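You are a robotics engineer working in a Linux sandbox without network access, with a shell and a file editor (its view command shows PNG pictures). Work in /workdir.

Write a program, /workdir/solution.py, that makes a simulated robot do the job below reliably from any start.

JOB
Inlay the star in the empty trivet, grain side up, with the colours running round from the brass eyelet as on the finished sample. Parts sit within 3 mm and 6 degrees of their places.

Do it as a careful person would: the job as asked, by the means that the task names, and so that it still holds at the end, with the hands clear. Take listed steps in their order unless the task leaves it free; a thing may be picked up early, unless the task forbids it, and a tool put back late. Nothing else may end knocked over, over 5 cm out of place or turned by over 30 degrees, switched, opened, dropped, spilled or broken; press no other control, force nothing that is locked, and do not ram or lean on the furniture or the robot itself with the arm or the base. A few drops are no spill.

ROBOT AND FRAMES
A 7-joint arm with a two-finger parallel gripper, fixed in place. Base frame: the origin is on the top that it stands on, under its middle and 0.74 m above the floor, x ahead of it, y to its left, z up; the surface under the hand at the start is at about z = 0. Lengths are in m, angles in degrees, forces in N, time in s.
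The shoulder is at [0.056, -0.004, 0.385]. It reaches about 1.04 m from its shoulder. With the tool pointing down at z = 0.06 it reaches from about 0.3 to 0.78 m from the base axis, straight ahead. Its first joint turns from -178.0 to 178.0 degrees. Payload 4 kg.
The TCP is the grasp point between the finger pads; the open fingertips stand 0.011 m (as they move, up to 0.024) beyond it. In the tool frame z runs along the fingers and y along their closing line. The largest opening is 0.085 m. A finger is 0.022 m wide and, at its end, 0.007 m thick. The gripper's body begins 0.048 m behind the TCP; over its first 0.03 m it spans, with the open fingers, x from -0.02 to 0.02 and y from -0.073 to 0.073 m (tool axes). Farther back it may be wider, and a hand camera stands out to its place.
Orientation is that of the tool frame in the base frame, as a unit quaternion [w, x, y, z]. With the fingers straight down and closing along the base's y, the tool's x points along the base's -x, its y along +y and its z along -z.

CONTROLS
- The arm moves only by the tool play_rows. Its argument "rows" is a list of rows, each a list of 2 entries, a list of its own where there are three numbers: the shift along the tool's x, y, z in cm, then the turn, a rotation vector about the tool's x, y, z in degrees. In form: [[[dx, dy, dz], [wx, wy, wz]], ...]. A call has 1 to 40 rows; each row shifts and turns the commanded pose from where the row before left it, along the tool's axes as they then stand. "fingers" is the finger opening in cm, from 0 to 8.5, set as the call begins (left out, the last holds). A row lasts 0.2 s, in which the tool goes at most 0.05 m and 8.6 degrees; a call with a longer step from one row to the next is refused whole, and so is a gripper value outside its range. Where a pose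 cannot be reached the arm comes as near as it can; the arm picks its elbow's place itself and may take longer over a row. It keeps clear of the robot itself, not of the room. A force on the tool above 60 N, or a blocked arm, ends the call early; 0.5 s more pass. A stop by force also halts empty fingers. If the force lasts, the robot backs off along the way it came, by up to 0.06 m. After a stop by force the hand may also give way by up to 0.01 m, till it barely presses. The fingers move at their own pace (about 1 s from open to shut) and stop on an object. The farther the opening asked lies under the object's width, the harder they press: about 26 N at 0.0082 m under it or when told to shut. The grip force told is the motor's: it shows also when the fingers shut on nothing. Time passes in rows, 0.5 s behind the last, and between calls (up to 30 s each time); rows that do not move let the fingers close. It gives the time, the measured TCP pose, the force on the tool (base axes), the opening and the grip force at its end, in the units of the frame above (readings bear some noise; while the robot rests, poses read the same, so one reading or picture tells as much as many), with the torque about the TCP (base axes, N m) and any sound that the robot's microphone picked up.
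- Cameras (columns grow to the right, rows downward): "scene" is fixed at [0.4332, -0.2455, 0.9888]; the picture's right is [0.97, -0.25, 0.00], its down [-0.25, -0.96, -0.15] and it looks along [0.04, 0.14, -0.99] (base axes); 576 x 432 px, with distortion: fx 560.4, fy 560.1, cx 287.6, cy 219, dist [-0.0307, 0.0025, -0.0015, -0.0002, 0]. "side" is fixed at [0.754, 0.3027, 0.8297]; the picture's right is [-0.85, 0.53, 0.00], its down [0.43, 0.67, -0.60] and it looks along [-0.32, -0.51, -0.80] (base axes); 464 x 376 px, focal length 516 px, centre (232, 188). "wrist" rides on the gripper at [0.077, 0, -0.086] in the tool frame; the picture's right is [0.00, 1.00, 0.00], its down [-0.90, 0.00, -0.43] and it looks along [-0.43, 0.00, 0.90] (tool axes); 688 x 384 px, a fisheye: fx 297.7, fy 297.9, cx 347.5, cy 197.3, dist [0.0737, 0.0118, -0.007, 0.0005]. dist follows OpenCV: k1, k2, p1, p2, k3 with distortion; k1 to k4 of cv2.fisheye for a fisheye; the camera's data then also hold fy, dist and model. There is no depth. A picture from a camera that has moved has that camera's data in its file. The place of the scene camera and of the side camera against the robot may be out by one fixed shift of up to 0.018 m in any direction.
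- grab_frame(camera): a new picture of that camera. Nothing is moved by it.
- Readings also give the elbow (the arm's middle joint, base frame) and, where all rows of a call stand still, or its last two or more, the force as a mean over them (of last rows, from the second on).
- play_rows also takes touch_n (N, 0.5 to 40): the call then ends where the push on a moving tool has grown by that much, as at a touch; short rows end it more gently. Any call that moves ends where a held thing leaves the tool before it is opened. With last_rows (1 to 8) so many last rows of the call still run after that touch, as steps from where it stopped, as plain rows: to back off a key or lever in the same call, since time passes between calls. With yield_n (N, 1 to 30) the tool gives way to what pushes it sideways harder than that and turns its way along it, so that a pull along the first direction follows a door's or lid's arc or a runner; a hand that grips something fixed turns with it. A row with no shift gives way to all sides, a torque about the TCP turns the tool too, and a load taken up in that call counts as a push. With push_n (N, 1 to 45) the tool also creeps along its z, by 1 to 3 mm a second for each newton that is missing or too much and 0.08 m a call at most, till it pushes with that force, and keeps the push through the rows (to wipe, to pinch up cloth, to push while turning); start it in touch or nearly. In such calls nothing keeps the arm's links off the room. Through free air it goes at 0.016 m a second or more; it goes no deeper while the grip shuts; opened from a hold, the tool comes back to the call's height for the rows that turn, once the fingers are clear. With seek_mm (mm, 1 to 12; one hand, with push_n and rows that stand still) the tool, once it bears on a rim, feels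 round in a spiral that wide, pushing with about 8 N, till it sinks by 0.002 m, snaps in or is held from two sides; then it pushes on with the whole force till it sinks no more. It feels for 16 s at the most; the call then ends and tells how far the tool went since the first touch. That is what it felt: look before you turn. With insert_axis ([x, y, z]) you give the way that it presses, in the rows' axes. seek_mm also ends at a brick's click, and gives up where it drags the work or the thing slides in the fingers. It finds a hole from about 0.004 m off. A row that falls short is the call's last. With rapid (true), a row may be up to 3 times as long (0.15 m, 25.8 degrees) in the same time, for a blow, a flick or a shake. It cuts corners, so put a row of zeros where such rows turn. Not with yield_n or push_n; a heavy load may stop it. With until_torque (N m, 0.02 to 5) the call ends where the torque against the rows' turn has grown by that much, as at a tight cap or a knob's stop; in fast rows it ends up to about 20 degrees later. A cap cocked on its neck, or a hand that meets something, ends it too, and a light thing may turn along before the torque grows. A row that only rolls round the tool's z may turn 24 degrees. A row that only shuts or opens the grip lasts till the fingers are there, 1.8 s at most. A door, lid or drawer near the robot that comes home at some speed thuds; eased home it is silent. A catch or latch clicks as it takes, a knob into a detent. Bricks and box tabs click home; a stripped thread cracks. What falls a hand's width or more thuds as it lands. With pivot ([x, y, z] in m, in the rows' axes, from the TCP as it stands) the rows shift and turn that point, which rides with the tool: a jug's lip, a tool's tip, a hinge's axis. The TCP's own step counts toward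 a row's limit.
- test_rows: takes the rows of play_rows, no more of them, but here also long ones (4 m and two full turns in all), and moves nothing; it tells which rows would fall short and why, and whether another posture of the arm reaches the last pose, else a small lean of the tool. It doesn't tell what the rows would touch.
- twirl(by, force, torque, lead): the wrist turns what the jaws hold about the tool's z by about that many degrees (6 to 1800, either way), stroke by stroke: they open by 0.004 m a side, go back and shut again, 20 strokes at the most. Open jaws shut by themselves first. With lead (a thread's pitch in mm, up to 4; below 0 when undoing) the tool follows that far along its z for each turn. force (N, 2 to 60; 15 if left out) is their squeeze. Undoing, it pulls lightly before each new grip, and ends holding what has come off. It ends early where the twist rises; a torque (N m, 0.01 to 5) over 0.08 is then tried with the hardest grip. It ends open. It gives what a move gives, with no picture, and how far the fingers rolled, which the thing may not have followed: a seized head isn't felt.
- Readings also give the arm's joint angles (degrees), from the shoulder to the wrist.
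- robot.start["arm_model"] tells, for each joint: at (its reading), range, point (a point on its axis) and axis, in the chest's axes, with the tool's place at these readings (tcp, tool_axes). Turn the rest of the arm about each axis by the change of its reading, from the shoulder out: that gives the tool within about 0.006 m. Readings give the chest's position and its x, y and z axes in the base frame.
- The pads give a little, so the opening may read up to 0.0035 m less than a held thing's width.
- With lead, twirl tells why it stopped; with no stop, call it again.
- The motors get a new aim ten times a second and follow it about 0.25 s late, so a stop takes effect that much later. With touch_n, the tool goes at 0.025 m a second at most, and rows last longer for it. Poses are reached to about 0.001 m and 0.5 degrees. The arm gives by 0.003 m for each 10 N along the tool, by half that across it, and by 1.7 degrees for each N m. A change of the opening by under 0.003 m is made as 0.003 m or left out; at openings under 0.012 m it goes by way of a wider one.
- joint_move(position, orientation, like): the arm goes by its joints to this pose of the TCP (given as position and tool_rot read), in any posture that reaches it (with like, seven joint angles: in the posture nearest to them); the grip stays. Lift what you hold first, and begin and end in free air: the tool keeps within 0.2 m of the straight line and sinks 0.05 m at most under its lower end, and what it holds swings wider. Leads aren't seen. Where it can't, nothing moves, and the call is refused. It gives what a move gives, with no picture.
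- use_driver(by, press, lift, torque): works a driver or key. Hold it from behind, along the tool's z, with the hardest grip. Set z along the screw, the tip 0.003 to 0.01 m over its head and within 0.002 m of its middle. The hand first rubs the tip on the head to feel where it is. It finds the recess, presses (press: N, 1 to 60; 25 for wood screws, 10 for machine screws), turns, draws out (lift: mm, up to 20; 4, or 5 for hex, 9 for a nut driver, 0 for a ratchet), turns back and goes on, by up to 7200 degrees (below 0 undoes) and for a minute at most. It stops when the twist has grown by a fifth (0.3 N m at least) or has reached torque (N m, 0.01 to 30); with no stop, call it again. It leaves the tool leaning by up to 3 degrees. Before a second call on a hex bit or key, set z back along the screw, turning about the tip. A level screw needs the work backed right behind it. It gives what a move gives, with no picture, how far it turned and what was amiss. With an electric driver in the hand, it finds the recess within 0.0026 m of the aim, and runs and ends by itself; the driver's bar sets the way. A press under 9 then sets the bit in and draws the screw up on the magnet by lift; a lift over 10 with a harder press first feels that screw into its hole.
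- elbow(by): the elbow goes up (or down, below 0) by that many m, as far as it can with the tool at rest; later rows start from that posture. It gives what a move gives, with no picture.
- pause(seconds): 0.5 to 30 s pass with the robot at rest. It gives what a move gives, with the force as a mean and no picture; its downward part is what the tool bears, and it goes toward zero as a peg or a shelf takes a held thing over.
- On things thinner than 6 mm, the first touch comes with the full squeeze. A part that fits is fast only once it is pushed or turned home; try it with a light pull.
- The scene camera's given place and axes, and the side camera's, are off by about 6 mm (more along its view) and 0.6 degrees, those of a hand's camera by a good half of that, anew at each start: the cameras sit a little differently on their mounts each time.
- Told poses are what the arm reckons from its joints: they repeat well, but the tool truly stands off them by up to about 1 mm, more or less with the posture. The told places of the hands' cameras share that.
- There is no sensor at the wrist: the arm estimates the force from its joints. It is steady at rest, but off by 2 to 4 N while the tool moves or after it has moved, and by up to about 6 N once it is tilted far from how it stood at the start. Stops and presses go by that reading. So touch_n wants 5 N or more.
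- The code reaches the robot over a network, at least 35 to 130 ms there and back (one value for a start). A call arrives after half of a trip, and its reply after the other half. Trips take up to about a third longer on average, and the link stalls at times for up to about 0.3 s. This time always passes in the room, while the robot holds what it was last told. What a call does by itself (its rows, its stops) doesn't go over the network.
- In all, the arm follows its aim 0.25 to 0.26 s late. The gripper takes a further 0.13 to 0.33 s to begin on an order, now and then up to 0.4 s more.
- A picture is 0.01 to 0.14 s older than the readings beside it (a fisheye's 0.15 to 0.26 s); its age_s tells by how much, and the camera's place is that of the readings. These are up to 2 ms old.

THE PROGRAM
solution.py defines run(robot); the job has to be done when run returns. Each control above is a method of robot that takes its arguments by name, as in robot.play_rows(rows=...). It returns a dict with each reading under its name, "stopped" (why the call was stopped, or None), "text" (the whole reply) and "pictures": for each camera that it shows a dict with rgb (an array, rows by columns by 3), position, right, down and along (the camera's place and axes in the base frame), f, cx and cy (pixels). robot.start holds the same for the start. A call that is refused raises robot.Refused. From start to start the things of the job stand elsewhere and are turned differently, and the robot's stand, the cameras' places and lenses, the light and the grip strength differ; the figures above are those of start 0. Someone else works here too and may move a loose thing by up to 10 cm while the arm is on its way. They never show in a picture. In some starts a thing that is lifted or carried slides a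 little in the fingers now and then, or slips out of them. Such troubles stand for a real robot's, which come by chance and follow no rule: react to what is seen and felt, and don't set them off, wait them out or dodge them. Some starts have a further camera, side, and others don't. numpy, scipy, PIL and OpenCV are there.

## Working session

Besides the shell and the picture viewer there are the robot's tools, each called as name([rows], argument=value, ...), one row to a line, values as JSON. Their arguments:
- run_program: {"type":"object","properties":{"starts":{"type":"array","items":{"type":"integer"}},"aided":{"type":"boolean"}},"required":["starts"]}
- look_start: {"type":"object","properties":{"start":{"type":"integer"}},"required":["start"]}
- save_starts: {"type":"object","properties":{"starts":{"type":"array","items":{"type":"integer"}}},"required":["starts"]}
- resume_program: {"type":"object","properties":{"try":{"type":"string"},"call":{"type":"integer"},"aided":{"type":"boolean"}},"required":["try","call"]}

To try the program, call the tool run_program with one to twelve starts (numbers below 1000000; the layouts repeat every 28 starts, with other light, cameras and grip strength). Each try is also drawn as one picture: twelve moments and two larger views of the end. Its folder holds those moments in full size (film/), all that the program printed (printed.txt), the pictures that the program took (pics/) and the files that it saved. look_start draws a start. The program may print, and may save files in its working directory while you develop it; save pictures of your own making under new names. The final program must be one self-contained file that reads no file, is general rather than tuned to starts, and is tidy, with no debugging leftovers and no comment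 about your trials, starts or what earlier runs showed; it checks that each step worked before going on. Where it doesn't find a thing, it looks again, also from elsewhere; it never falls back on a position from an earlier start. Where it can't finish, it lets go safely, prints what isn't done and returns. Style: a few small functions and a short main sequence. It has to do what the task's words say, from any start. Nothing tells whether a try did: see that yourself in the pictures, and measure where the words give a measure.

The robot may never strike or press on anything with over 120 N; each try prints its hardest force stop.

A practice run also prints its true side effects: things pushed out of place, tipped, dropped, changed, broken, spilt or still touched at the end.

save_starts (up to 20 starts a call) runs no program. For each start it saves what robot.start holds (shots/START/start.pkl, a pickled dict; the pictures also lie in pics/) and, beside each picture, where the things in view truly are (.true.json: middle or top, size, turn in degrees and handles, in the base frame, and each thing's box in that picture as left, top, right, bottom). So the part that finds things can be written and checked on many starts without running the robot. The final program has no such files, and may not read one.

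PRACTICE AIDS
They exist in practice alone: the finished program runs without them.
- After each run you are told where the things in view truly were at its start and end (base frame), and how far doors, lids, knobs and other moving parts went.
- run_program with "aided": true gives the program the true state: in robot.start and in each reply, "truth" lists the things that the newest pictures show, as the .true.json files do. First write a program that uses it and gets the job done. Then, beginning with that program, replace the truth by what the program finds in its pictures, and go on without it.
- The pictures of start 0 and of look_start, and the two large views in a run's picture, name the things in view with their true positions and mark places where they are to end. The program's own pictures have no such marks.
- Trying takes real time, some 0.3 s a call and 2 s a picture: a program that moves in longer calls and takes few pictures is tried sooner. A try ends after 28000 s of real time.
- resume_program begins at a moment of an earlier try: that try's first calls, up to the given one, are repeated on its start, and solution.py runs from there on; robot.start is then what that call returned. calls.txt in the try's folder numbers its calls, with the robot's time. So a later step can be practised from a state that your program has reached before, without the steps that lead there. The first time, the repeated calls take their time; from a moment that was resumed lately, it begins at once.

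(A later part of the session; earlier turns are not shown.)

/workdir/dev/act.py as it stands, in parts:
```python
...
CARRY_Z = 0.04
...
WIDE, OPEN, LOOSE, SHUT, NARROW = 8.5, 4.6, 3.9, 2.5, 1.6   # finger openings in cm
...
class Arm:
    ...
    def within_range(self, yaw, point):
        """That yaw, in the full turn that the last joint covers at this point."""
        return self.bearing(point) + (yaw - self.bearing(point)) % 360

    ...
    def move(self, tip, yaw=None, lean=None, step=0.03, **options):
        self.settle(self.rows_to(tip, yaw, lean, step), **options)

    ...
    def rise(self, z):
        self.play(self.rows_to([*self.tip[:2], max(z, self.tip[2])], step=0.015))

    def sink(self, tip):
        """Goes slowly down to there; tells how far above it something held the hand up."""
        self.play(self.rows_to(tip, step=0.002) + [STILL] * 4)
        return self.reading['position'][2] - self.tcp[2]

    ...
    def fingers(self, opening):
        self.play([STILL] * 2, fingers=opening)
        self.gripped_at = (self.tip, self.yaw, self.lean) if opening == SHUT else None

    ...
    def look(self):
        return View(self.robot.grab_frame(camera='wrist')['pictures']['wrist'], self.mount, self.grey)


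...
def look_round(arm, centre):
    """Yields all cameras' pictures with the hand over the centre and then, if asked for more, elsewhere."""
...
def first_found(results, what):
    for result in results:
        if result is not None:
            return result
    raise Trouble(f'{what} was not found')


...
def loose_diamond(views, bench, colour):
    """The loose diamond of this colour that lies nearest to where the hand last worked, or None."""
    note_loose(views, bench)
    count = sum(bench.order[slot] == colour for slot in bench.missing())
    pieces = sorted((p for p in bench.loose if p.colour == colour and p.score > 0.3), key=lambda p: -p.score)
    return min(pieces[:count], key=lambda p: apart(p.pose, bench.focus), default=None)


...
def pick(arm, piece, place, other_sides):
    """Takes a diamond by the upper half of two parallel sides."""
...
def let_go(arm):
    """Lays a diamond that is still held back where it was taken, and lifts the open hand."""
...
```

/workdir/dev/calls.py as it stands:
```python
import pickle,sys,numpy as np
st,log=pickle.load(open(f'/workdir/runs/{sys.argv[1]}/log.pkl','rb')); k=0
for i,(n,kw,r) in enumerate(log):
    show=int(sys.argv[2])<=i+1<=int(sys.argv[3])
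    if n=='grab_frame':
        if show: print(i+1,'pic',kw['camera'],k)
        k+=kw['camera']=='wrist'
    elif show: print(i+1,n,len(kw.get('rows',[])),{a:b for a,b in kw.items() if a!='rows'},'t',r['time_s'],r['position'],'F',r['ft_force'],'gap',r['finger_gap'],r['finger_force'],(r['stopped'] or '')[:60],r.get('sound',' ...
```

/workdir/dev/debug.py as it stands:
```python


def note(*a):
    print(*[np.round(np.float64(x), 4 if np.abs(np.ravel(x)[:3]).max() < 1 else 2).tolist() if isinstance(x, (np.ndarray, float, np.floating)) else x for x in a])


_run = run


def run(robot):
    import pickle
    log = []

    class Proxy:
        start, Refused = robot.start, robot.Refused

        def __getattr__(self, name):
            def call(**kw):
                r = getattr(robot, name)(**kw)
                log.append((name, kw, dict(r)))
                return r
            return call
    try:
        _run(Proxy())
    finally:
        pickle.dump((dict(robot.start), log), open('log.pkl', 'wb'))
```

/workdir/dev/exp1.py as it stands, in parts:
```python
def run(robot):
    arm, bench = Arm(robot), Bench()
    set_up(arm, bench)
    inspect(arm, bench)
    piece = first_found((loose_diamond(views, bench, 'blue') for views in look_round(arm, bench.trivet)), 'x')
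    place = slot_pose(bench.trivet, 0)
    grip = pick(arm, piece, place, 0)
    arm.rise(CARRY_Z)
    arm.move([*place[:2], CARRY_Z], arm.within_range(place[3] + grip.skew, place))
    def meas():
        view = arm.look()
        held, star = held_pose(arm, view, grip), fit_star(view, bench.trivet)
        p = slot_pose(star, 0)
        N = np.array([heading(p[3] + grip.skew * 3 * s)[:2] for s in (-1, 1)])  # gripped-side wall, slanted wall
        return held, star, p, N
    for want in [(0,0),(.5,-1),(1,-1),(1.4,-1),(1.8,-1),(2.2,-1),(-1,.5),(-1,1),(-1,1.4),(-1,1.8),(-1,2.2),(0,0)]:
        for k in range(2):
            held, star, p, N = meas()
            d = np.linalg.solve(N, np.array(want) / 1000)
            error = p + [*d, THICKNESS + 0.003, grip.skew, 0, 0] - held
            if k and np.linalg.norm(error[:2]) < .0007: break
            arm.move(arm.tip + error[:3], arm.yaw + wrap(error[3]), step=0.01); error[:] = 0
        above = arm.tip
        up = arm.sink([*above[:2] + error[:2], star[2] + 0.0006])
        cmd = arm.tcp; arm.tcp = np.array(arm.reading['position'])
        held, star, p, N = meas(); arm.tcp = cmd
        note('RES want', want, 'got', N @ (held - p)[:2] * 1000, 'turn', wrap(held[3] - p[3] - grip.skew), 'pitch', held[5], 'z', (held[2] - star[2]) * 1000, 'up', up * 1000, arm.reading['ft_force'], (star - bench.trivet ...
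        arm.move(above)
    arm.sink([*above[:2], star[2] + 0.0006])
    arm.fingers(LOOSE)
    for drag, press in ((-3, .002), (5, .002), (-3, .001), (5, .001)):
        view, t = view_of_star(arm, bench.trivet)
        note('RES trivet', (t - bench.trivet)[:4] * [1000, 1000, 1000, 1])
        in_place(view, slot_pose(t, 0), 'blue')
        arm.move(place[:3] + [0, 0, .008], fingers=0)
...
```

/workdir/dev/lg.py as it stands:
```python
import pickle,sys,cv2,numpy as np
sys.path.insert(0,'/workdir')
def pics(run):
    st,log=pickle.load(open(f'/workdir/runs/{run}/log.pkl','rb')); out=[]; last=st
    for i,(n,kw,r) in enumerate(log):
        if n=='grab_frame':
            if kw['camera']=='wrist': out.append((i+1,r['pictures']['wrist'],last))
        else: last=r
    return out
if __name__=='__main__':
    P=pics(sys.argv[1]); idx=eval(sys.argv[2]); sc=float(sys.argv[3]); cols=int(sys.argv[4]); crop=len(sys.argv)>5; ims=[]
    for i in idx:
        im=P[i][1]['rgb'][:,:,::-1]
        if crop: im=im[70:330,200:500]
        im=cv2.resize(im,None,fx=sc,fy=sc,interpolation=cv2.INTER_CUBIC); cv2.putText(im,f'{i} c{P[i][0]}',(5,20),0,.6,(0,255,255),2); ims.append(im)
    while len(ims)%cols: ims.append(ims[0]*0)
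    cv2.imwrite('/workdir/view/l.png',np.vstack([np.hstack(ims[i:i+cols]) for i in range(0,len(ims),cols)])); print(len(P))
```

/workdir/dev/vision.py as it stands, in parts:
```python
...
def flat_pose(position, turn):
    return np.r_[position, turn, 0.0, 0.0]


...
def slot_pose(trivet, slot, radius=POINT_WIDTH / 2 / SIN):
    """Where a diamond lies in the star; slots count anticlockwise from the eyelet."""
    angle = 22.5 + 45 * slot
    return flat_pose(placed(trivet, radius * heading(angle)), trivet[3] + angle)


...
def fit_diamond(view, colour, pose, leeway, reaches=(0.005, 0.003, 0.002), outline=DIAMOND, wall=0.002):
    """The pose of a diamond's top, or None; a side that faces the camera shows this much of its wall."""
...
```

View /workdir/view/l.png

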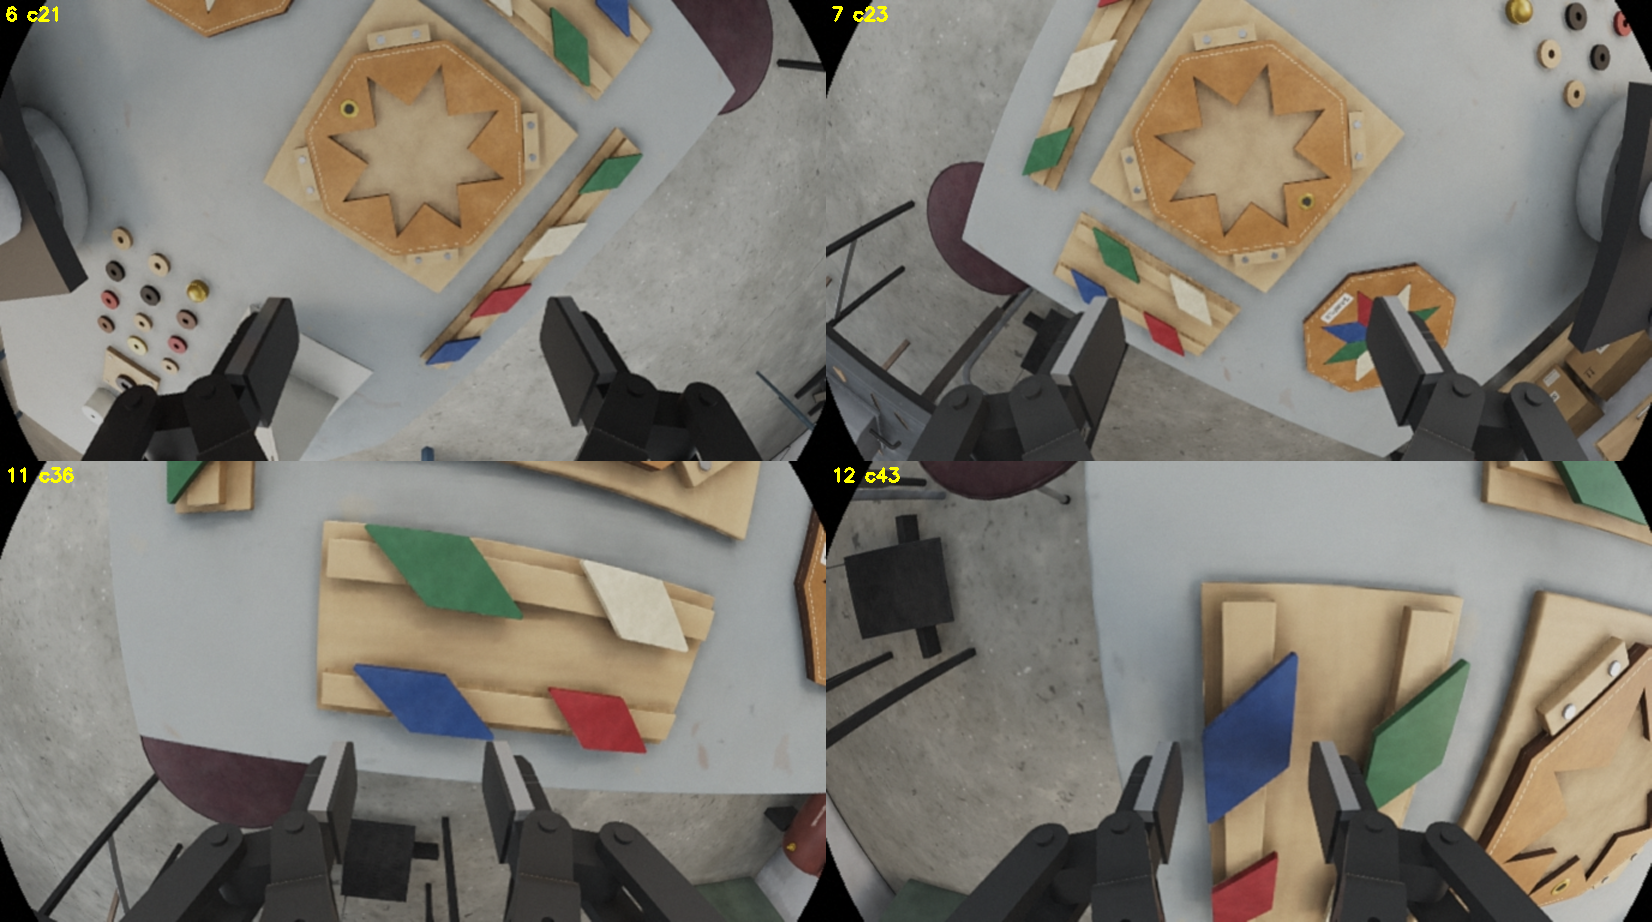

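View /workdir/runs/009_start1/film.png

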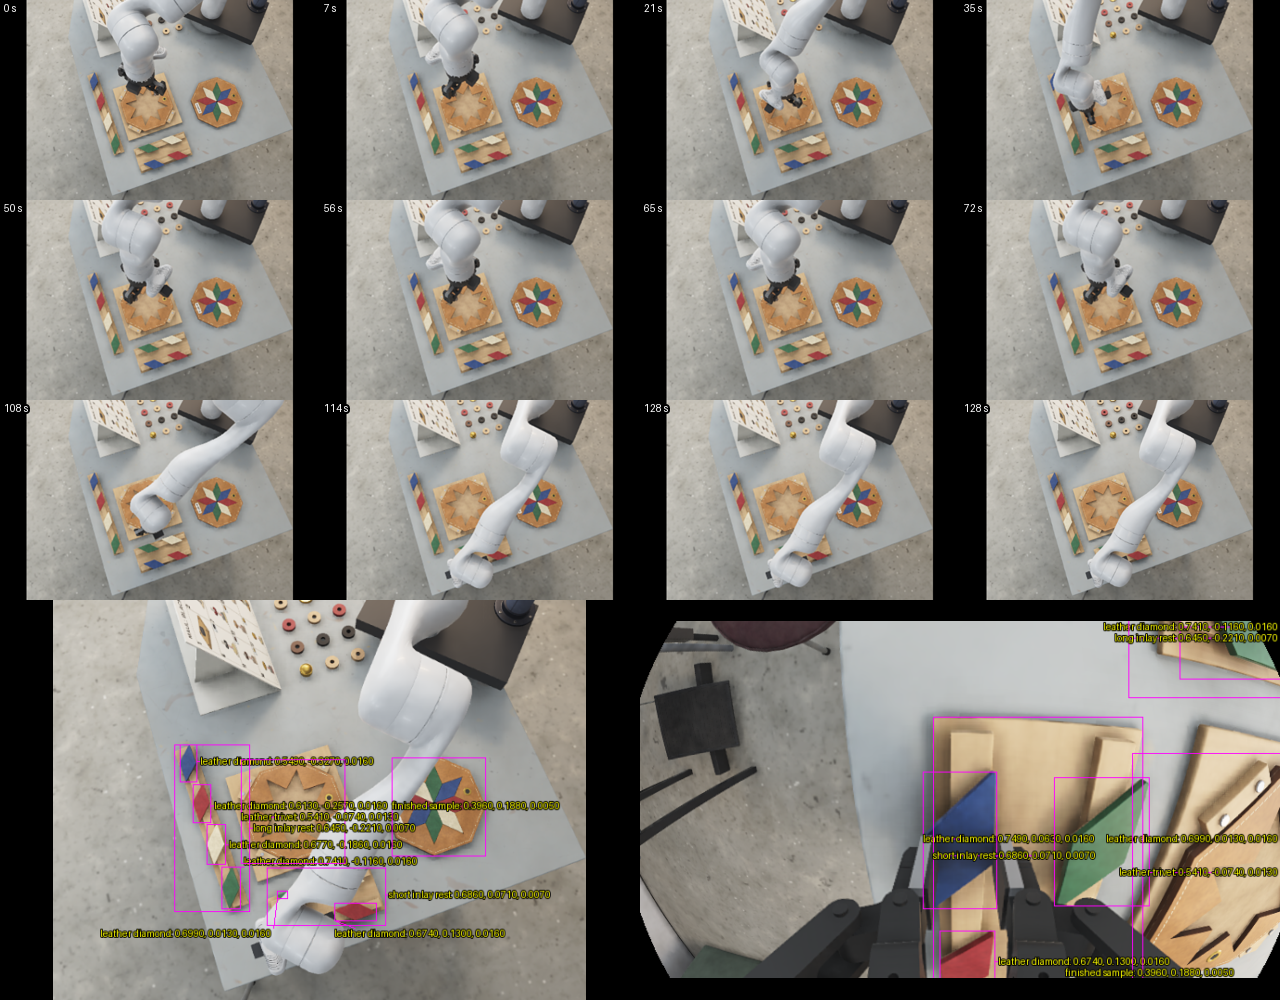

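```bash
cd /workdir/dev && python3 - <<'E'
s=open('exp1.py').read()
s=s.replace('''    grip = pick(arm, piece, place, 0)
''','''    global SHUT, GRIP_DEPTH
    piece = min((p for p in bench.loose if p.colour == 'blue'), key=lambda p: p.pose[0])
    GRIP_DEPTH = 0.004
    grip = pick(arm, piece, place, 0)
    arm.fingers(OPEN)
    pose = flat_pose(arm.tip + [0, 0, 0.004], arm.yaw - grip.skew)
    for shut, depth in [(3.15, 3), (3.0, 3), (2.8, 3), (2.5, 3), (3.15, 2.2), (3.0, 2.2), (2.8, 2.2), (2.5, 2.2), (3.15, 1.5), (3.0, 1.5), (2.8, 1.5), (2.5, 1.5), (3.15, 1), (3.0, 1)]:
        arm.move(pose[:3] + [0, 0, 0.006], fingers=OPEN)
        pose = fit_diamond(arm.look(), 'blue', pose, [0.004, 0.004, 0, 3, 0, 0], (0.008, 0.004, 0.002))
        up = arm.sink(pose[:3] - [0, 0, depth / 1000])
        try:
            arm.fingers(shut)
            a = arm.reading['finger_gap'], arm.reading['finger_force']
            low = arm.tip
            arm.move(low + [0, 0, .003]); arm.sink(low)
            note('RES grip', shut, depth - up * 1000, a, arm.reading['finger_gap'], arm.reading['finger_force'])
        except Trouble as t:
            note('RES grip', shut, depth - up * 1000, 'POP', arm.reading['finger_gap'])
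        arm.fingers(OPEN)
    SHUT, GRIP_DEPTH = 2.9, 0.0035
    grip = pick(arm, piece._replace(pose=pose), place, 0)
''')
open('exp1.py','w').write(s)
E
cat vision.py act.py exp1.py debug.py > ../solution.py
```

```text
(no output)
```

run_program(starts=[1])

```text
start 1: the program crashed; ended at 290 s after 159 calls; force stops 0; side effects: none; picture: runs/010_start1/film.png
truly, at the start (base frame, m): leather diamond middle [0.613, -0.257, 0.016], turned 25.0 degrees; leather diamond middle [0.627, 0.083, 0.016], turned 113.0 degrees; leather diamond middle [0.741, -0.116, 0.016], turned 25.0 degrees; leather diamond middle [0.745, 0.06, 0.016], turned 113.0 degrees; leather diamond middle [0.674, 0.13, 0.016], turned 113.0 degrees; leather diamond middle [0.677, -0.186, 0.016], turned 25.0 degrees; leather diamond middle [0.699, 0.013, 0.016], turned 113.0 degrees; leather diamond middle [0.549, -0.327, 0.016], turned 25.0 degrees; leather trivet middle [0.541, -0.074, 0.013], turned 45.0 degrees; long inlay rest middle [0.645, -0.221, 0.007], turned 48.0 degrees; short inlay rest middle [0.686, 0.071, 0.007], turned 45.0 degrees; finished sample middle [0.396, 0.188, 0.005], turned 45.0 degrees; cap nut middle [0.23, -0.199, 0.01], turned -45.0 degrees; leather washer middle [0.185, -0.153, 0.004], turned -135.0 degrees
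truly, at the end (base frame, m): leather diamond middle [0.615, -0.258, 0.016], turned 26.0 degrees; leather diamond middle [0.627, 0.083, 0.016], turned 113.0 degrees; leather diamond middle [0.742, -0.117, 0.016], turned 26.0 degrees; leather diamond middle [0.745, 0.06, 0.016], turned 113.0 degrees; leather diamond middle [0.674, 0.13, 0.016], turned 113.0 degrees; leather diamond middle [0.678, -0.187, 0.016], turned 26.0 degrees; leather diamond middle [0.699, 0.013, 0.016], turned 113.0 degrees; leather diamond middle [0.503, -0.066, 0.018], turned -22.0 degrees; leather trivet middle [0.541, -0.074, 0.013], turned 45.0 degrees; long inlay rest middle [0.647, -0.223, 0.007], turned 48.0 degrees; short inlay rest middle [0.686, 0.071, 0.007], turned 45.0 degrees; finished sample middle [0.396, 0.188, 0.005], turned 45.0 degrees; cap nut middle [0.23, -0.199, 0.01], turned -45.0 degrees; leather washer middle [0.185, -0.153, 0.004], turned -135.0 degrees; leather washer middle [0.139, -0.108, 0.004], turned -135.0 degrees; leather washer middle [0.185, -0.244, 0.004], turned -135.0 degrees
RES grip 2.5 3.4 (0.032, 21.2) 0.032 20.9
   fit blue [548.41, -326.08, 19.36, 205.15, 0.0, 0.0] [9.0, 9.0, 1.0, 9.0]
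RES grip 3.15 2.0 (0.0328, 3.2) 0.0328 3.6
   fit blue [548.18, -326.77, 19.36, 205.0, 0.0, 0.0] [7.0, 9.0, 9.0, 9.0]
RES grip 3.0 2.2 POP 0.0296
   fit blue [548.26, -327.78, 19.36, 205.0, 0.0, 0.0] [0.0, 9.0, 9.0, 9.0]
RES grip 2.8 1.61 (0.0277, 0.0) 0.0277 0.4
   fit blue [548.63, -328.21, 19.36, 205.29, 0.0, 0.0] [0.0, 9.0, 9.0, 9.0]
RES grip 2.5 2.01 (0.0254, 0.9) 0.025 0.3
   fit blue [551.57, -330.72, 19.36, 206.94, 0.0, 0.0] [9.0, 9.0, 1.0, 9.0]
RES grip 3.15 0.9089 (0.0316, 0.1) 0.032 0.6
   fit blue [551.52, -329.92, 19.36, 206.88, 0.0, 0.0] [9.0, 9.0, 3.0, 9.0]
RES grip 3.0 0.9089 (0.03, 0.0) 0.03 0.0
   fit blue [550.4, -329.89, 19.36, 206.39, 0.0, 0.0] [9.0, 9.0, 9.0, 9.0]
RES grip 2.8 1.01 (0.0277, 0.0) 0.0281 0.2
   fit blue [548.97, -329.28, 19.36, 206.92, 0.0, 0.0] [9.0, 9.0, 9.0, 9.0]
RES grip 2.5 0.9089 (0.025, 0.0) 0.025 0.3
   fit blue [549.55, -330.77, 19.36, 205.89, 0.0, 0.0] [5.0, 9.0, 9.0, 9.0]
RES grip 3.15 1.01 (0.032, 0.1) 0.032 0.4
   fit blue [550.12, -330.08, 19.36, 205.36, 0.0, 0.0] [9.0, 9.0, 6.0, 9.0]
RES grip 3.0 0.8089 (0.03, 0.1) 0.03 0.2
pick blue [0.5501, -0.3301, 0.0194] yaw 227.86 lean 0 skew 22.5
   fit blue [548.7, -329.1, 18.94, 25.82, -0.12, -0.2] [9.0, 9.0, 9.0, 9.0]
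   fit blue [548.36, -329.71, 19.06, 26.01, 1.37, -0.84] [8.0, 9.0, 9.0, 9.0]
  top 0.0191 held up -0.6 gap 0.0328 9.1 j [-10.4, 13.6, 72.9]
Traceback (most recent call last):
  File "solution.py", line 846, in run
    _run(Proxy())
    ~~~~^^^^^^^^^
  File "solution.py", line 788, in run
    arm.move([*place[:2], CARRY_Z], arm.within_range(place[3] + grip.skew, place))
    ~~~~~~~~^^^^^^^^^^^^^^^^^^^^^^^^^^^^^^^^^^^^^^^^^^^^^^^^^^^^^^^^^^^^^^^^^^^^^^
  File "solution.py", line 384, in move
    self.settle(self.rows_to(tip, yaw, lean, step), **options)
    ~~~~~~~~~~~^^^^^^^^^^^^^^^^^^^^^^^^^^^^^^^^^^^^^^^^^^^^^^^
  File "solution.py", line 379, in settle
    self.play(rows + [STILL] * 4, **options)
    ~~~~~~~~~^^^^^^^^^^^^^^^^^^^^^^^^^^^^^^^
  File "solution.py", line 375, in play
    raise Trouble(stopped)
<run_path>.Trouble: stopped in row 13: the held thing left the tool; the commanded pose is now the measured one
```

```bash
cd /workdir/dev && grep "RES\|top\|  fit" ../runs/010_start1/printed.txt | head -16; python3 calls.py 010_start1 44 90;  python3 calls.py 010_start1 150 170; python3 lg.py 010_start1 "range(12,24)" 1.5 4 c
```

```text
   fit blue [548.76, -326.23, 19.07, 25.03, 0.01, -0.13] [9.0, 9.0, 9.0, 9.0]
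   fit blue [549.01, -326.75, 19.36, 25.32, 1.66, -1.23] [9.0, 9.0, 9.0, 9.0]
  top 0.0194 held up -0.8 gap 0.032 21.0 j [-9.4, 12.3, 72.9]
   fit blue [548.99, -326.74, 19.36, 204.95, 0.0, 0.0] [9.0, 9.0, 9.0, 9.0]
RES grip 3.15 3.0 (0.0331, 3.3) 0.0331 2.9
   fit blue [548.95, -327.04, 19.36, 204.95, 0.0, 0.0] [6.0, 9.0, 9.0, 9.0]
RES grip 3.0 3.2 (0.0328, 5.9) 0.0328 6.3
   fit blue [549.29, -326.92, 19.36, 204.94, 0.0, 0.0] [9.0, 9.0, 9.0, 9.0]
RES grip 2.8 3.0 (0.0324, 11.2) 0.0324 11.2
   fit blue [548.94, -326.25, 19.36, 204.97, 0.0, 0.0] [9.0, 9.0, 9.0, 9.0]
RES grip 2.5 3.4 (0.032, 21.2) 0.032 20.9
   fit blue [548.41, -326.08, 19.36, 205.15, 0.0, 0.0] [9.0, 9.0, 1.0, 9.0]
RES grip 3.15 2.0 (0.0328, 3.2) 0.0328 3.6
   fit blue [548.18, -326.77, 19.36, 205.0, 0.0, 0.0] [7.0, 9.0, 9.0, 9.0]
RES grip 3.0 2.2 POP 0.0296
   fit blue [548.26, -327.78, 19.36, 205.0, 0.0, 0.0] [0.0, 9.0, 9.0, 9.0]
44 play_rows 10 {} t 118.5 [0.5488, -0.3268, 0.0374] F [0.2, -1.2, -1.1] gap 0.0464 0.0  
45 play_rows 2 {'fingers': 2.5} t 120.4 [0.549, -0.3271, 0.0383] F [-0.1, -1.1, 1.8] gap 0.032 21.0  
46 play_rows 2 {'fingers': 4.6} t 122.0 [0.5486, -0.3268, 0.0379] F [0.3, -0.4, -1.4] gap 0.0464 0.1  
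47 play_rows 5 {'fingers': 4.6} t 123.5 [0.5484, -0.3266, 0.0481] F [0.2, -0.5, -1.1] gap 0.0464 0.1  
48 pic wrist 13
49 play_rows 9 {} t 126.0 [0.5494, -0.327, 0.0392] F [0.9, -0.6, -1.4] gap 0.0464 0.0  
50 play_rows 2 {'fingers': 3.15} t 127.4 [0.5494, -0.327, 0.0393] F [0.9, -0.7, -1.3] gap 0.0331 3.3  
51 play_rows 5 {} t 128.9 [0.5495, -0.3268, 0.0415] F [0.7, -0.9, -2.1] gap 0.0331 3.7  
52 play_rows 6 {} t 130.7 [0.5494, -0.3267, 0.0394] F [0.7, -1.2, -1.7] gap 0.0331 2.9  
53 play_rows 2 {'fingers': 4.6} t 132.1 [0.5493, -0.3267, 0.0394] F [0.7, -1.2, -1.5] gap 0.046 0.1  
54 play_rows 5 {'fingers': 4.6} t 133.6 [0.5489, -0.3265, 0.0485] F [1.2, -1.8, -1.1] gap 0.0456 0.0  
55 pic wrist 14
56 play_rows 9 {} t 136.0 [0.5493, -0.3271, 0.039] F [0.9, -1.4, -0.6] gap 0.0456 0.2  
57 play_rows 2 {'fingers': 3.0} t 137.4 [0.5493, -0.3271, 0.039] F [1.0, -1.4, -0.6] gap 0.0328 5.9  
58 play_rows 5 {} t 138.9 [0.5494, -0.3272, 0.0416] F [0.6, -1.6, -1.6] gap 0.0328 6.9  
59 play_rows 6 {} t 140.7 [0.5492, -0.327, 0.0397] F [0.6, -1.7, -0.9] gap 0.0328 6.3  
60 play_rows 2 {'fingers': 4.6} t 142.2 [0.5492, -0.327, 0.0397] F [0.5, -1.6, -0.7] gap 0.0464 0.1  
61 play_rows 5 {'fingers': 4.6} t 143.8 [0.5485, -0.3271, 0.0487] F [0.9, -0.6, -0.9] gap 0.0464 0.1  
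62 pic wrist 15
63 play_rows 9 {} t 146.2 [0.5494, -0.3272, 0.0392] F [0.7, -0.6, -0.6] gap 0.0464 0.0  
64 play_rows 2 {'fingers': 2.8} t 148.1 [0.5495, -0.3272, 0.0394] F [0.7, -0.5, -0.4] gap 0.0324 11.2  
65 play_rows 5 {} t 149.7 [0.5496, -0.3272, 0.0418] F [0.7, -0.9, -0.6] gap 0.0324 11.1  
66 play_rows 6 {} t 151.4 [0.5491, -0.3266, 0.0395] F [1.1, -1.4, -0.2] gap 0.0324 11.2  
67 play_rows 2 {'fingers': 4.6} t 152.8 [0.5491, -0.3266, 0.0394] F [1.1, -1.4, -0.3] gap 0.046 0.0  
68 play_rows 5 {'fingers': 4.6} t 154.3 [0.5487, -0.327, 0.0485] F [0.6, -0.6, -0.7] gap 0.046 0.1  
69 pic wrist 16
70 play_rows 9 {} t 156.7 [0.5495, -0.3259, 0.0388] F [-0.1, -0.8, -0.4] gap 0.046 0.2  
71 play_rows 2 {'fingers': 2.5} t 158.8 [0.5496, -0.326, 0.039] F [0.1, -0.9, -0.1] gap 0.032 21.2  
72 play_rows 5 {} t 160.3 [0.5493, -0.3261, 0.042] F [-0.2, -0.5, -0.8] gap 0.032 20.7  
73 play_rows 6 {} t 162.1 [0.5484, -0.3265, 0.0394] F [-0.2, -0.8, -0.3] gap 0.032 20.9  
74 play_rows 2 {'fingers': 4.6} t 163.7 [0.5484, -0.3264, 0.0394] F [-0.1, -0.9, -0.2] gap 0.0464 0.0  
75 play_rows 5 {'fingers': 4.6} t 165.2 [0.5484, -0.3264, 0.0481] F [0.4, -1.0, -0.7] gap 0.0464 0.0  
76 pic wrist 17
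77 play_rows 9 {} t 167.6 [0.5483, -0.3267, 0.0402] F [0.5, -1.8, 0.3] gap 0.0464 0.2  
78 play_rows 2 {'fingers': 3.15} t 169.0 [0.5483, -0.3267, 0.0403] F [0.3, -2.0, 0.7] gap 0.0328 3.2  
79 play_rows 5 {} t 170.5 [0.5484, -0.3263, 0.043] F [0.1, -1.8, -0.5] gap 0.0328 2.7  
80 play_rows 6 {} t 172.3 [0.5481, -0.3265, 0.0402] F [0.4, -1.8, -0.1] gap 0.0328 3.6  
81 play_rows 2 {'fingers': 4.6} t 173.6 [0.5481, -0.3265, 0.0401] F [0.2, -1.6, -0.3] gap 0.0468 0.0  
82 play_rows 5 {'fingers': 4.6} t 175.2 [0.5489, -0.3257, 0.0483] F [0.0, -1.2, -0.8] gap 0.0464 0.0  
83 pic wrist 18
84 play_rows 9 {} t 177.7 [0.5479, -0.3268, 0.04] F [-0.2, -1.2, -0.4] gap 0.0464 0.0  
85 play_rows 2 {'fingers': 3.0} t 179.2 [0.5483, -0.327, 0.0417] F [-0.5, -0.8, 2.4] gap 0.0304 1.7  
86 play_rows 5 {} t 180.1 [0.547, -0.3275, 0.0427] F [0.2, -1.3, -0.3] gap 0.0296 0.1 stopped in row 3: the held thing left the tool; the commande 
87 pause 0 {'seconds': 0.5} t 181.1 [0.5472, -0.3276, 0.0428] F [0.3, -1.5, -0.3] gap 0.0296 0.1  
88 play_rows 2 {'fingers': 4.6} t 182.7 [0.5472, -0.3276, 0.0427] F [0.3, -1.3, -0.3] gap 0.0468 0.0  
89 play_rows 5 {'fingers': 4.6} t 184.2 [0.548, -0.3268, 0.0478] F [0.6, -0.9, -0.3] gap 0.0468 0.2  
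90 pic wrist 19
150 pause 0 {'seconds': 0.5} t 275.8 [0.5491, -0.3289, 0.0431] F [-0.2, -0.9, 0.5] gap 0.016 0.0  
151 play_rows 6 {} t 277.6 [0.5494, -0.3292, 0.0428] F [-1.2, -0.3, 5.1] gap 0.016 0.3  
152 play_rows 1 {} t 278.3 [0.5486, -0.3296, 0.0479] F [0.3, -0.9, -0.6] gap 0.016 0.1  
153 play_rows 5 {'fingers': 4.6} t 280.5 [0.5486, -0.3295, 0.0478] F [0.3, -0.9, -0.6] gap 0.046 0.2  
154 pic wrist 28
155 play_rows 9 {} t 282.9 [0.5479, -0.3296, 0.0378] F [0.0, -0.8, 0.2] gap 0.046 0.1  
156 play_rows 2 {'fingers': 2.9} t 284.8 [0.5479, -0.3296, 0.038] F [-0.1, -0.8, 0.2] gap 0.0328 9.1  
157 play_rows 2 {} t 285.7 [0.5477, -0.3297, 0.0629] F [0.8, -0.9, -0.7] gap 0.0328 9.9  
158 play_rows 14 {} t 288.6 [0.499, -0.0565, 0.0628] F [0.5, -1.3, -1.9] gap 0.0285 0.0 stopped in row 13: the held thing left the tool; the command 
159 pause 0 {'seconds': 0.5} t 289.7 [0.4991, -0.0564, 0.0628] F [0.5, -1.2, -1.9] gap 0.0293 0.2  
29
```

View /workdir/view/l.png

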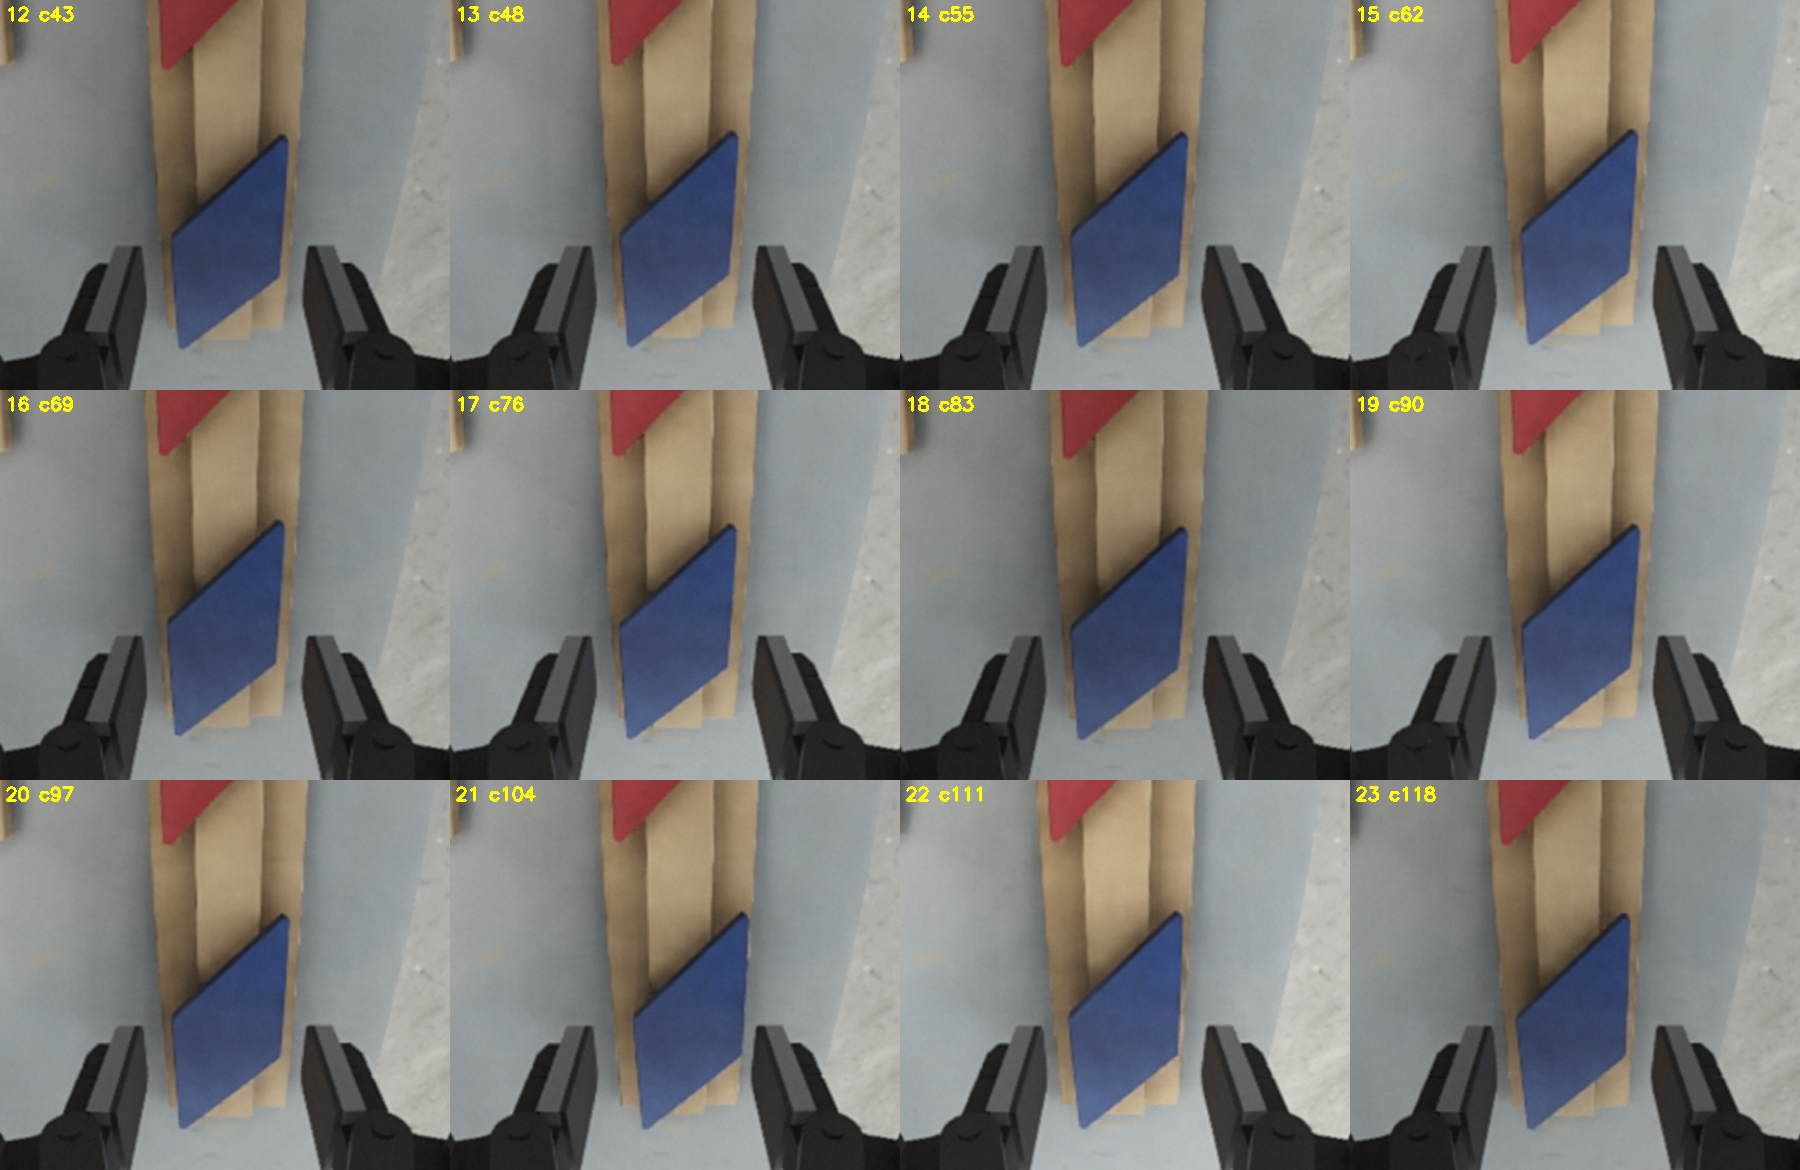

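```bash
cd /workdir/dev && python3 - <<'E'
s=open('exp1.py').read()
a=s.index('    piece = first_found'); b=s.index('    def meas')
s=s[:a]+'''    global GRIP_DEPTH
    GRIP_DEPTH = 0.004
    place = slot_pose(bench.trivet, 0)
    for _ in range(4):
        try:
            bench.loose = []
            piece = first_found((loose_diamond(views, bench, 'blue') for views in look_round(arm, bench.trivet)), 'x')
            grip = pick(arm, piece, place, 0)
            arm.rise(CARRY_Z)
            arm.move([*place[:2], CARRY_Z], arm.within_range(place[3] + grip.skew, place))
            break
        except Trouble as t:
            note('RES', t); let_go(arm)
'''+s[b:]
s=s.replace('star[2] + 0.0006])\n        cmd','star[2] - 0.0008])\n        cmd').replace("'up', up * 1000, arm.reading['ft_force'], (star","'up', up * 1000 - 0.8, arm.reading['ft_force'], (star")
open('exp1.py','w').write(s)
E
cat vision.py act.py exp1.py debug.py > ../solution.py
```

```text
(no output)
```

run_program(starts=[3])

```text
start 3: the program ran to its end; ended at 242 s after 151 calls; force stops 0; side effects: none; picture: runs/011_start3/film.png
truly, at the start (base frame, m): leather diamond middle [0.586, -0.213, 0.016], turned 28.0 degrees; leather diamond middle [0.51, 0.031, 0.016], turned 112.0 degrees; leather diamond middle [0.706, -0.066, 0.016], turned 28.0 degrees; leather diamond middle [0.628, 0.007, 0.016], turned 112.0 degrees; leather diamond middle [0.557, 0.078, 0.016], turned 112.0 degrees; leather diamond middle [0.646, -0.14, 0.016], turned 28.0 degrees; leather diamond middle [0.581, -0.04, 0.016], turned 112.0 degrees; leather diamond middle [0.526, -0.286, 0.016], turned 28.0 degrees; leather trivet middle [0.435, -0.109, 0.013], turned 45.0 degrees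; leaflet middle [0.112, -0.48, 0.133], turned -135.0 degrees; cap nut middle [0.124, -0.234, 0.01], turned -45.0 degrees; leather washer middle [0.079, -0.279, 0.004], turned -135.0 degrees; leather washer middle [0.079, -0.189, 0.004], turned -135.0 degrees; long inlay rest middle [0.616, -0.176, 0.007], turned 51.0 degrees; leather washer middle [0.033, -0.325, 0.004], turned -135.0 degrees; leather washer middle [0.033, -0.234, 0.004], turned -135.0 degrees
truly, at the end (base frame, m): leather diamond middle [0.586, -0.213, 0.016], turned 28.0 degrees; leather diamond middle [0.51, 0.031, 0.016], turned 112.0 degrees; leather diamond middle [0.706, -0.066, 0.016], turned 28.0 degrees; leather diamond middle [0.628, 0.007, 0.016], turned 112.0 degrees; leather diamond middle [0.557, 0.078, 0.016], turned 112.0 degrees; leather diamond middle [0.646, -0.14, 0.016], turned 28.0 degrees; leather diamond middle [0.581, -0.04, 0.016], turned 112.0 degrees; leather diamond middle [0.392, -0.093, 0.015], turned -23.0 degrees; leather trivet middle [0.434, -0.11, 0.013], turned 45.0 degrees; short inlay rest middle [0.569, 0.019, 0.007], turned 45.0 degrees; long inlay rest middle [0.616, -0.176, 0.007], turned 51.0 degrees; finished sample middle [0.314, 0.163, 0.005], turned 58.0 degrees; cap nut middle [0.124, -0.234, 0.01], turned -45.0 degrees; leather washer middle [0.079, -0.189, 0.004], turned -135.0 degrees; leather washer middle [0.079, -0.279, 0.004], turned -135.0 degrees; leather washer middle [0.033, -0.144, 0.004], turned -135.0 degrees
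5, 0.0, -2.78]
   star [433.16, -110.07, 17.82, 134.83] [15.0, 15.0, 15.0, 27.0]
   fit blue [389.35, -93.62, 22.22, 179.79, 0.0, -3.01] [9.0, 9.0, 9.0, 9.0]
  inhand [0.332, -0.4767, 0.0006] [-0.54, 0.0, -3.01]
   star [433.34, -109.79, 17.55, 134.83] [15.0, 14.0, 15.0, 27.0]
RES want (-1, 2.2) got [-0.96, 2.79] turn -0.0463 pitch -3.01 z 4.67 up 0.4018 [2.5, -1.7, 5.6] [-1.52, -1.3]
   fit blue [389.45, -93.46, 27.32, 179.94, 0.0, -2.91] [9.0, 9.0, 9.0, 9.0]
  inhand [0.028, -0.6412, 0.0001] [-0.39, 0.0, -2.91]
   star [433.36, -109.88, 17.78, 134.82] [15.0, 14.0, 15.0, 28.0]
   fit blue [392.46, -93.62, 26.42, 179.89, 0.0, -2.9] [9.0, 8.0, 9.0, 9.0]
  inhand [0.1364, -0.2829, 0.0002] [-0.32, 0.0, -2.9]
   star [433.39, -110.03, 17.86, 134.83] [16.0, 16.0, 16.0, 27.0]
   fit blue [392.08, -92.5, 21.62, 179.86, 0.0, -2.81] [9.0, 9.0, 9.0, 9.0]
  inhand [-0.0411, -0.3018, -0.0001] [-0.29, 0.0, -2.81]
   star [433.24, -110.07, 17.43, 134.82] [14.0, 15.0, 16.0, 27.0]
RES want (0, 0) got [0.4416, -0.1936] turn 0.0347 pitch -2.81 z 4.19 up -0.2338 [0.6, -0.6, 2.7] [-1.62, -1.58]
   star [433.62, -110.18, 18.25, 134.85] [28.0, 28.0, 28.0, 28.0]
RES trivet [-1.24, -1.69, 0.25, 0.02]
   fit blue [392.3, -92.68, 18.25, 157.48, 0.0, 0.0] [9.0, 9.0, 9.0, 9.0]
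  LAID blue [0.4503, -0.2399, 0.1219]
RES up 1.49 [-0.7, 0.0, 4.2]
RES dragged -3 [-0.13, 0.43, 1.59] [-1.8, 1.9, 3.6]
   star [433.78, -109.88, 18.12, 134.83] [28.0, 28.0, 27.0, 28.0]
RES trivet [-1.08, -1.39, 0.12, -0.01]
   fit blue [395.29, -92.9, 18.12, 156.72, 0.0, 0.0] [0.0, 9.0, 9.0, 9.0]
  LAID blue [-2.36, -0.83, -0.61]
RES up 1.92 [0.2, -0.5, 5.6]
RES dragged 5 [0.55, -0.25, 1.62] [3.0, 0.7, 2.4]
   star [433.77, -109.92, 18.09, 134.85] [28.0, 28.0, 28.0, 28.0]
RES trivet [-1.09, -1.43, 0.09, 0.01]
   fit blue [392.12, -92.34, 18.09, 157.45, 0.0, 0.0] [9.0, 9.0, 9.0, 9.0]
  LAID blue [0.7878, -0.1807, 0.1]
RES up 0.8528 [0.8, -0.8, 4.2]
RES dragged -3 [-0.0337, 0.3302, 0.5528] [-0.1, 0.8, 2.7]
   star [433.81, -110.11, 18.1, 134.85] [28.0, 28.0, 28.0, 28.0]
RES trivet [-1.04, -1.62, 0.1, 0.02]
   fit blue [394.46, -93.05, 18.1, 156.78, 0.0, 0.0] [0.0, 9.0, 9.0, 9.0]
  LAID blue [-1.54, -0.59, -0.57]
RES up 0.7449 [1.6, -0.2, 3.3]
RES dragged 5 [0.3487, -0.1521, 0.7449] [3.1, -1.1, 3.0]
   star [433.91, -109.81, 17.87, 134.86] [28.0, 28.0, 28.0, 28.0]
RES trivet [-0.95, -1.32, -0.13, 0.02]
   fit blue [392.24, -92.21, 17.87, 157.52, 0.0, 0.0] [9.0, 9.0, 9.0, 9.0]
  LAID blue [0.8038, -0.1998, 0.1592]
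```

```bash
cd /workdir && grep "RES\|LAID\|top\|pick" runs/011_start3/printed.txt
```

```text
pick blue [0.5309, -0.2765, 0.018] yaw 214.5 lean 0 skew 22.5
  top 0.019 held up -0.2 gap 0.0319 21.3 j [-33.6, 45.1, 49.5]
RES want (0, 0) got [0.4875, -0.5955] turn -0.225 pitch -0.9961 z 3.72 up -0.1743 [0.3, 1.1, 4.4] [-0.585, -0.4023]
RES want (0.5, -1) got [0.62, -1.69] turn -0.0144 pitch -0.3632 z 4.23 up 0.2011 [3.1, 1.3, 3.1] [-0.7548, -0.5263]
RES want (1, -1) got [0.9708, -0.491] turn -0.4375 pitch -0.2637 z 4.13 up -0.1671 [1.0, 0.1, 2.9] [-0.8395, -0.5338]
RES want (1.4, -1) got [0.7396, -0.972] turn 0.0921 pitch -0.1459 z 4.31 up 0.1185 [0.1, 1.1, -0.2] [-0.8385, -0.1861]
RES want (1.8, -1) got [1.14, -0.49] turn 0.0421 pitch -0.1473 z 4.84 up 0.7172 [0.1, -1.4, 3.3] [-1.03, -0.26]
RES want (2.2, -1) got [1.08, -0.51] turn 0.043 pitch -0.3494 z 4.62 up 0.7182 [-0.2, -2.5, 3.5] [-0.9967, -0.1413]
RES want (-1, 0.5) got [-0.6147, -0.086] turn -0.3857 pitch -1.12 z 4.5 up 0.0798 [1.3, 0.4, 4.2] [-1.39, -0.17]
RES want (-1, 1) got [0.1231, 0.3797] turn 0.0163 pitch -2.83 z 4.02 up -0.1978 [-1.2, 1.1, 0.6] [-1.53, -1.63]
RES want (-1, 1.4) got [-0.6384, 0.8455] turn -0.3022 pitch -2.75 z 4.58 up 0.2901 [2.6, 2.3, 1.0] [-1.46, -1.59]
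RES want (-1, 1.8) got [-1.48, 2.53] turn 0.0314 pitch -2.91 z 4.99 up 1.06 [1.1, 0.2, 1.8] [-1.39, -1.31]
RES want (-1, 2.2) got [-0.96, 2.79] turn -0.0463 pitch -3.01 z 4.67 up 0.4018 [2.5, -1.7, 5.6] [-1.52, -1.3]
RES want (0, 0) got [0.4416, -0.1936] turn 0.0347 pitch -2.81 z 4.19 up -0.2338 [0.6, -0.6, 2.7] [-1.62, -1.58]
RES trivet [-1.24, -1.69, 0.25, 0.02]
  LAID blue [0.4503, -0.2399, 0.1219]
RES up 1.49 [-0.7, 0.0, 4.2]
RES dragged -3 [-0.13, 0.43, 1.59] [-1.8, 1.9, 3.6]
RES trivet [-1.08, -1.39, 0.12, -0.01]
  LAID blue [-2.36, -0.83, -0.61]
RES up 1.92 [0.2, -0.5, 5.6]
RES dragged 5 [0.55, -0.25, 1.62] [3.0, 0.7, 2.4]
RES trivet [-1.09, -1.43, 0.09, 0.01]
  LAID blue [0.7878, -0.1807, 0.1]
RES up 0.8528 [0.8, -0.8, 4.2]
RES dragged -3 [-0.0337, 0.3302, 0.5528] [-0.1, 0.8, 2.7]
RES trivet [-1.04, -1.62, 0.1, 0.02]
  LAID blue [-1.54, -0.59, -0.57]
RES up 0.7449 [1.6, -0.2, 3.3]
RES dragged 5 [0.3487, -0.1521, 0.7449] [3.1, -1.1, 3.0]
RES trivet [-0.95, -1.32, -0.13, 0.02]
  LAID blue [0.8038, -0.1998, 0.1592]
```

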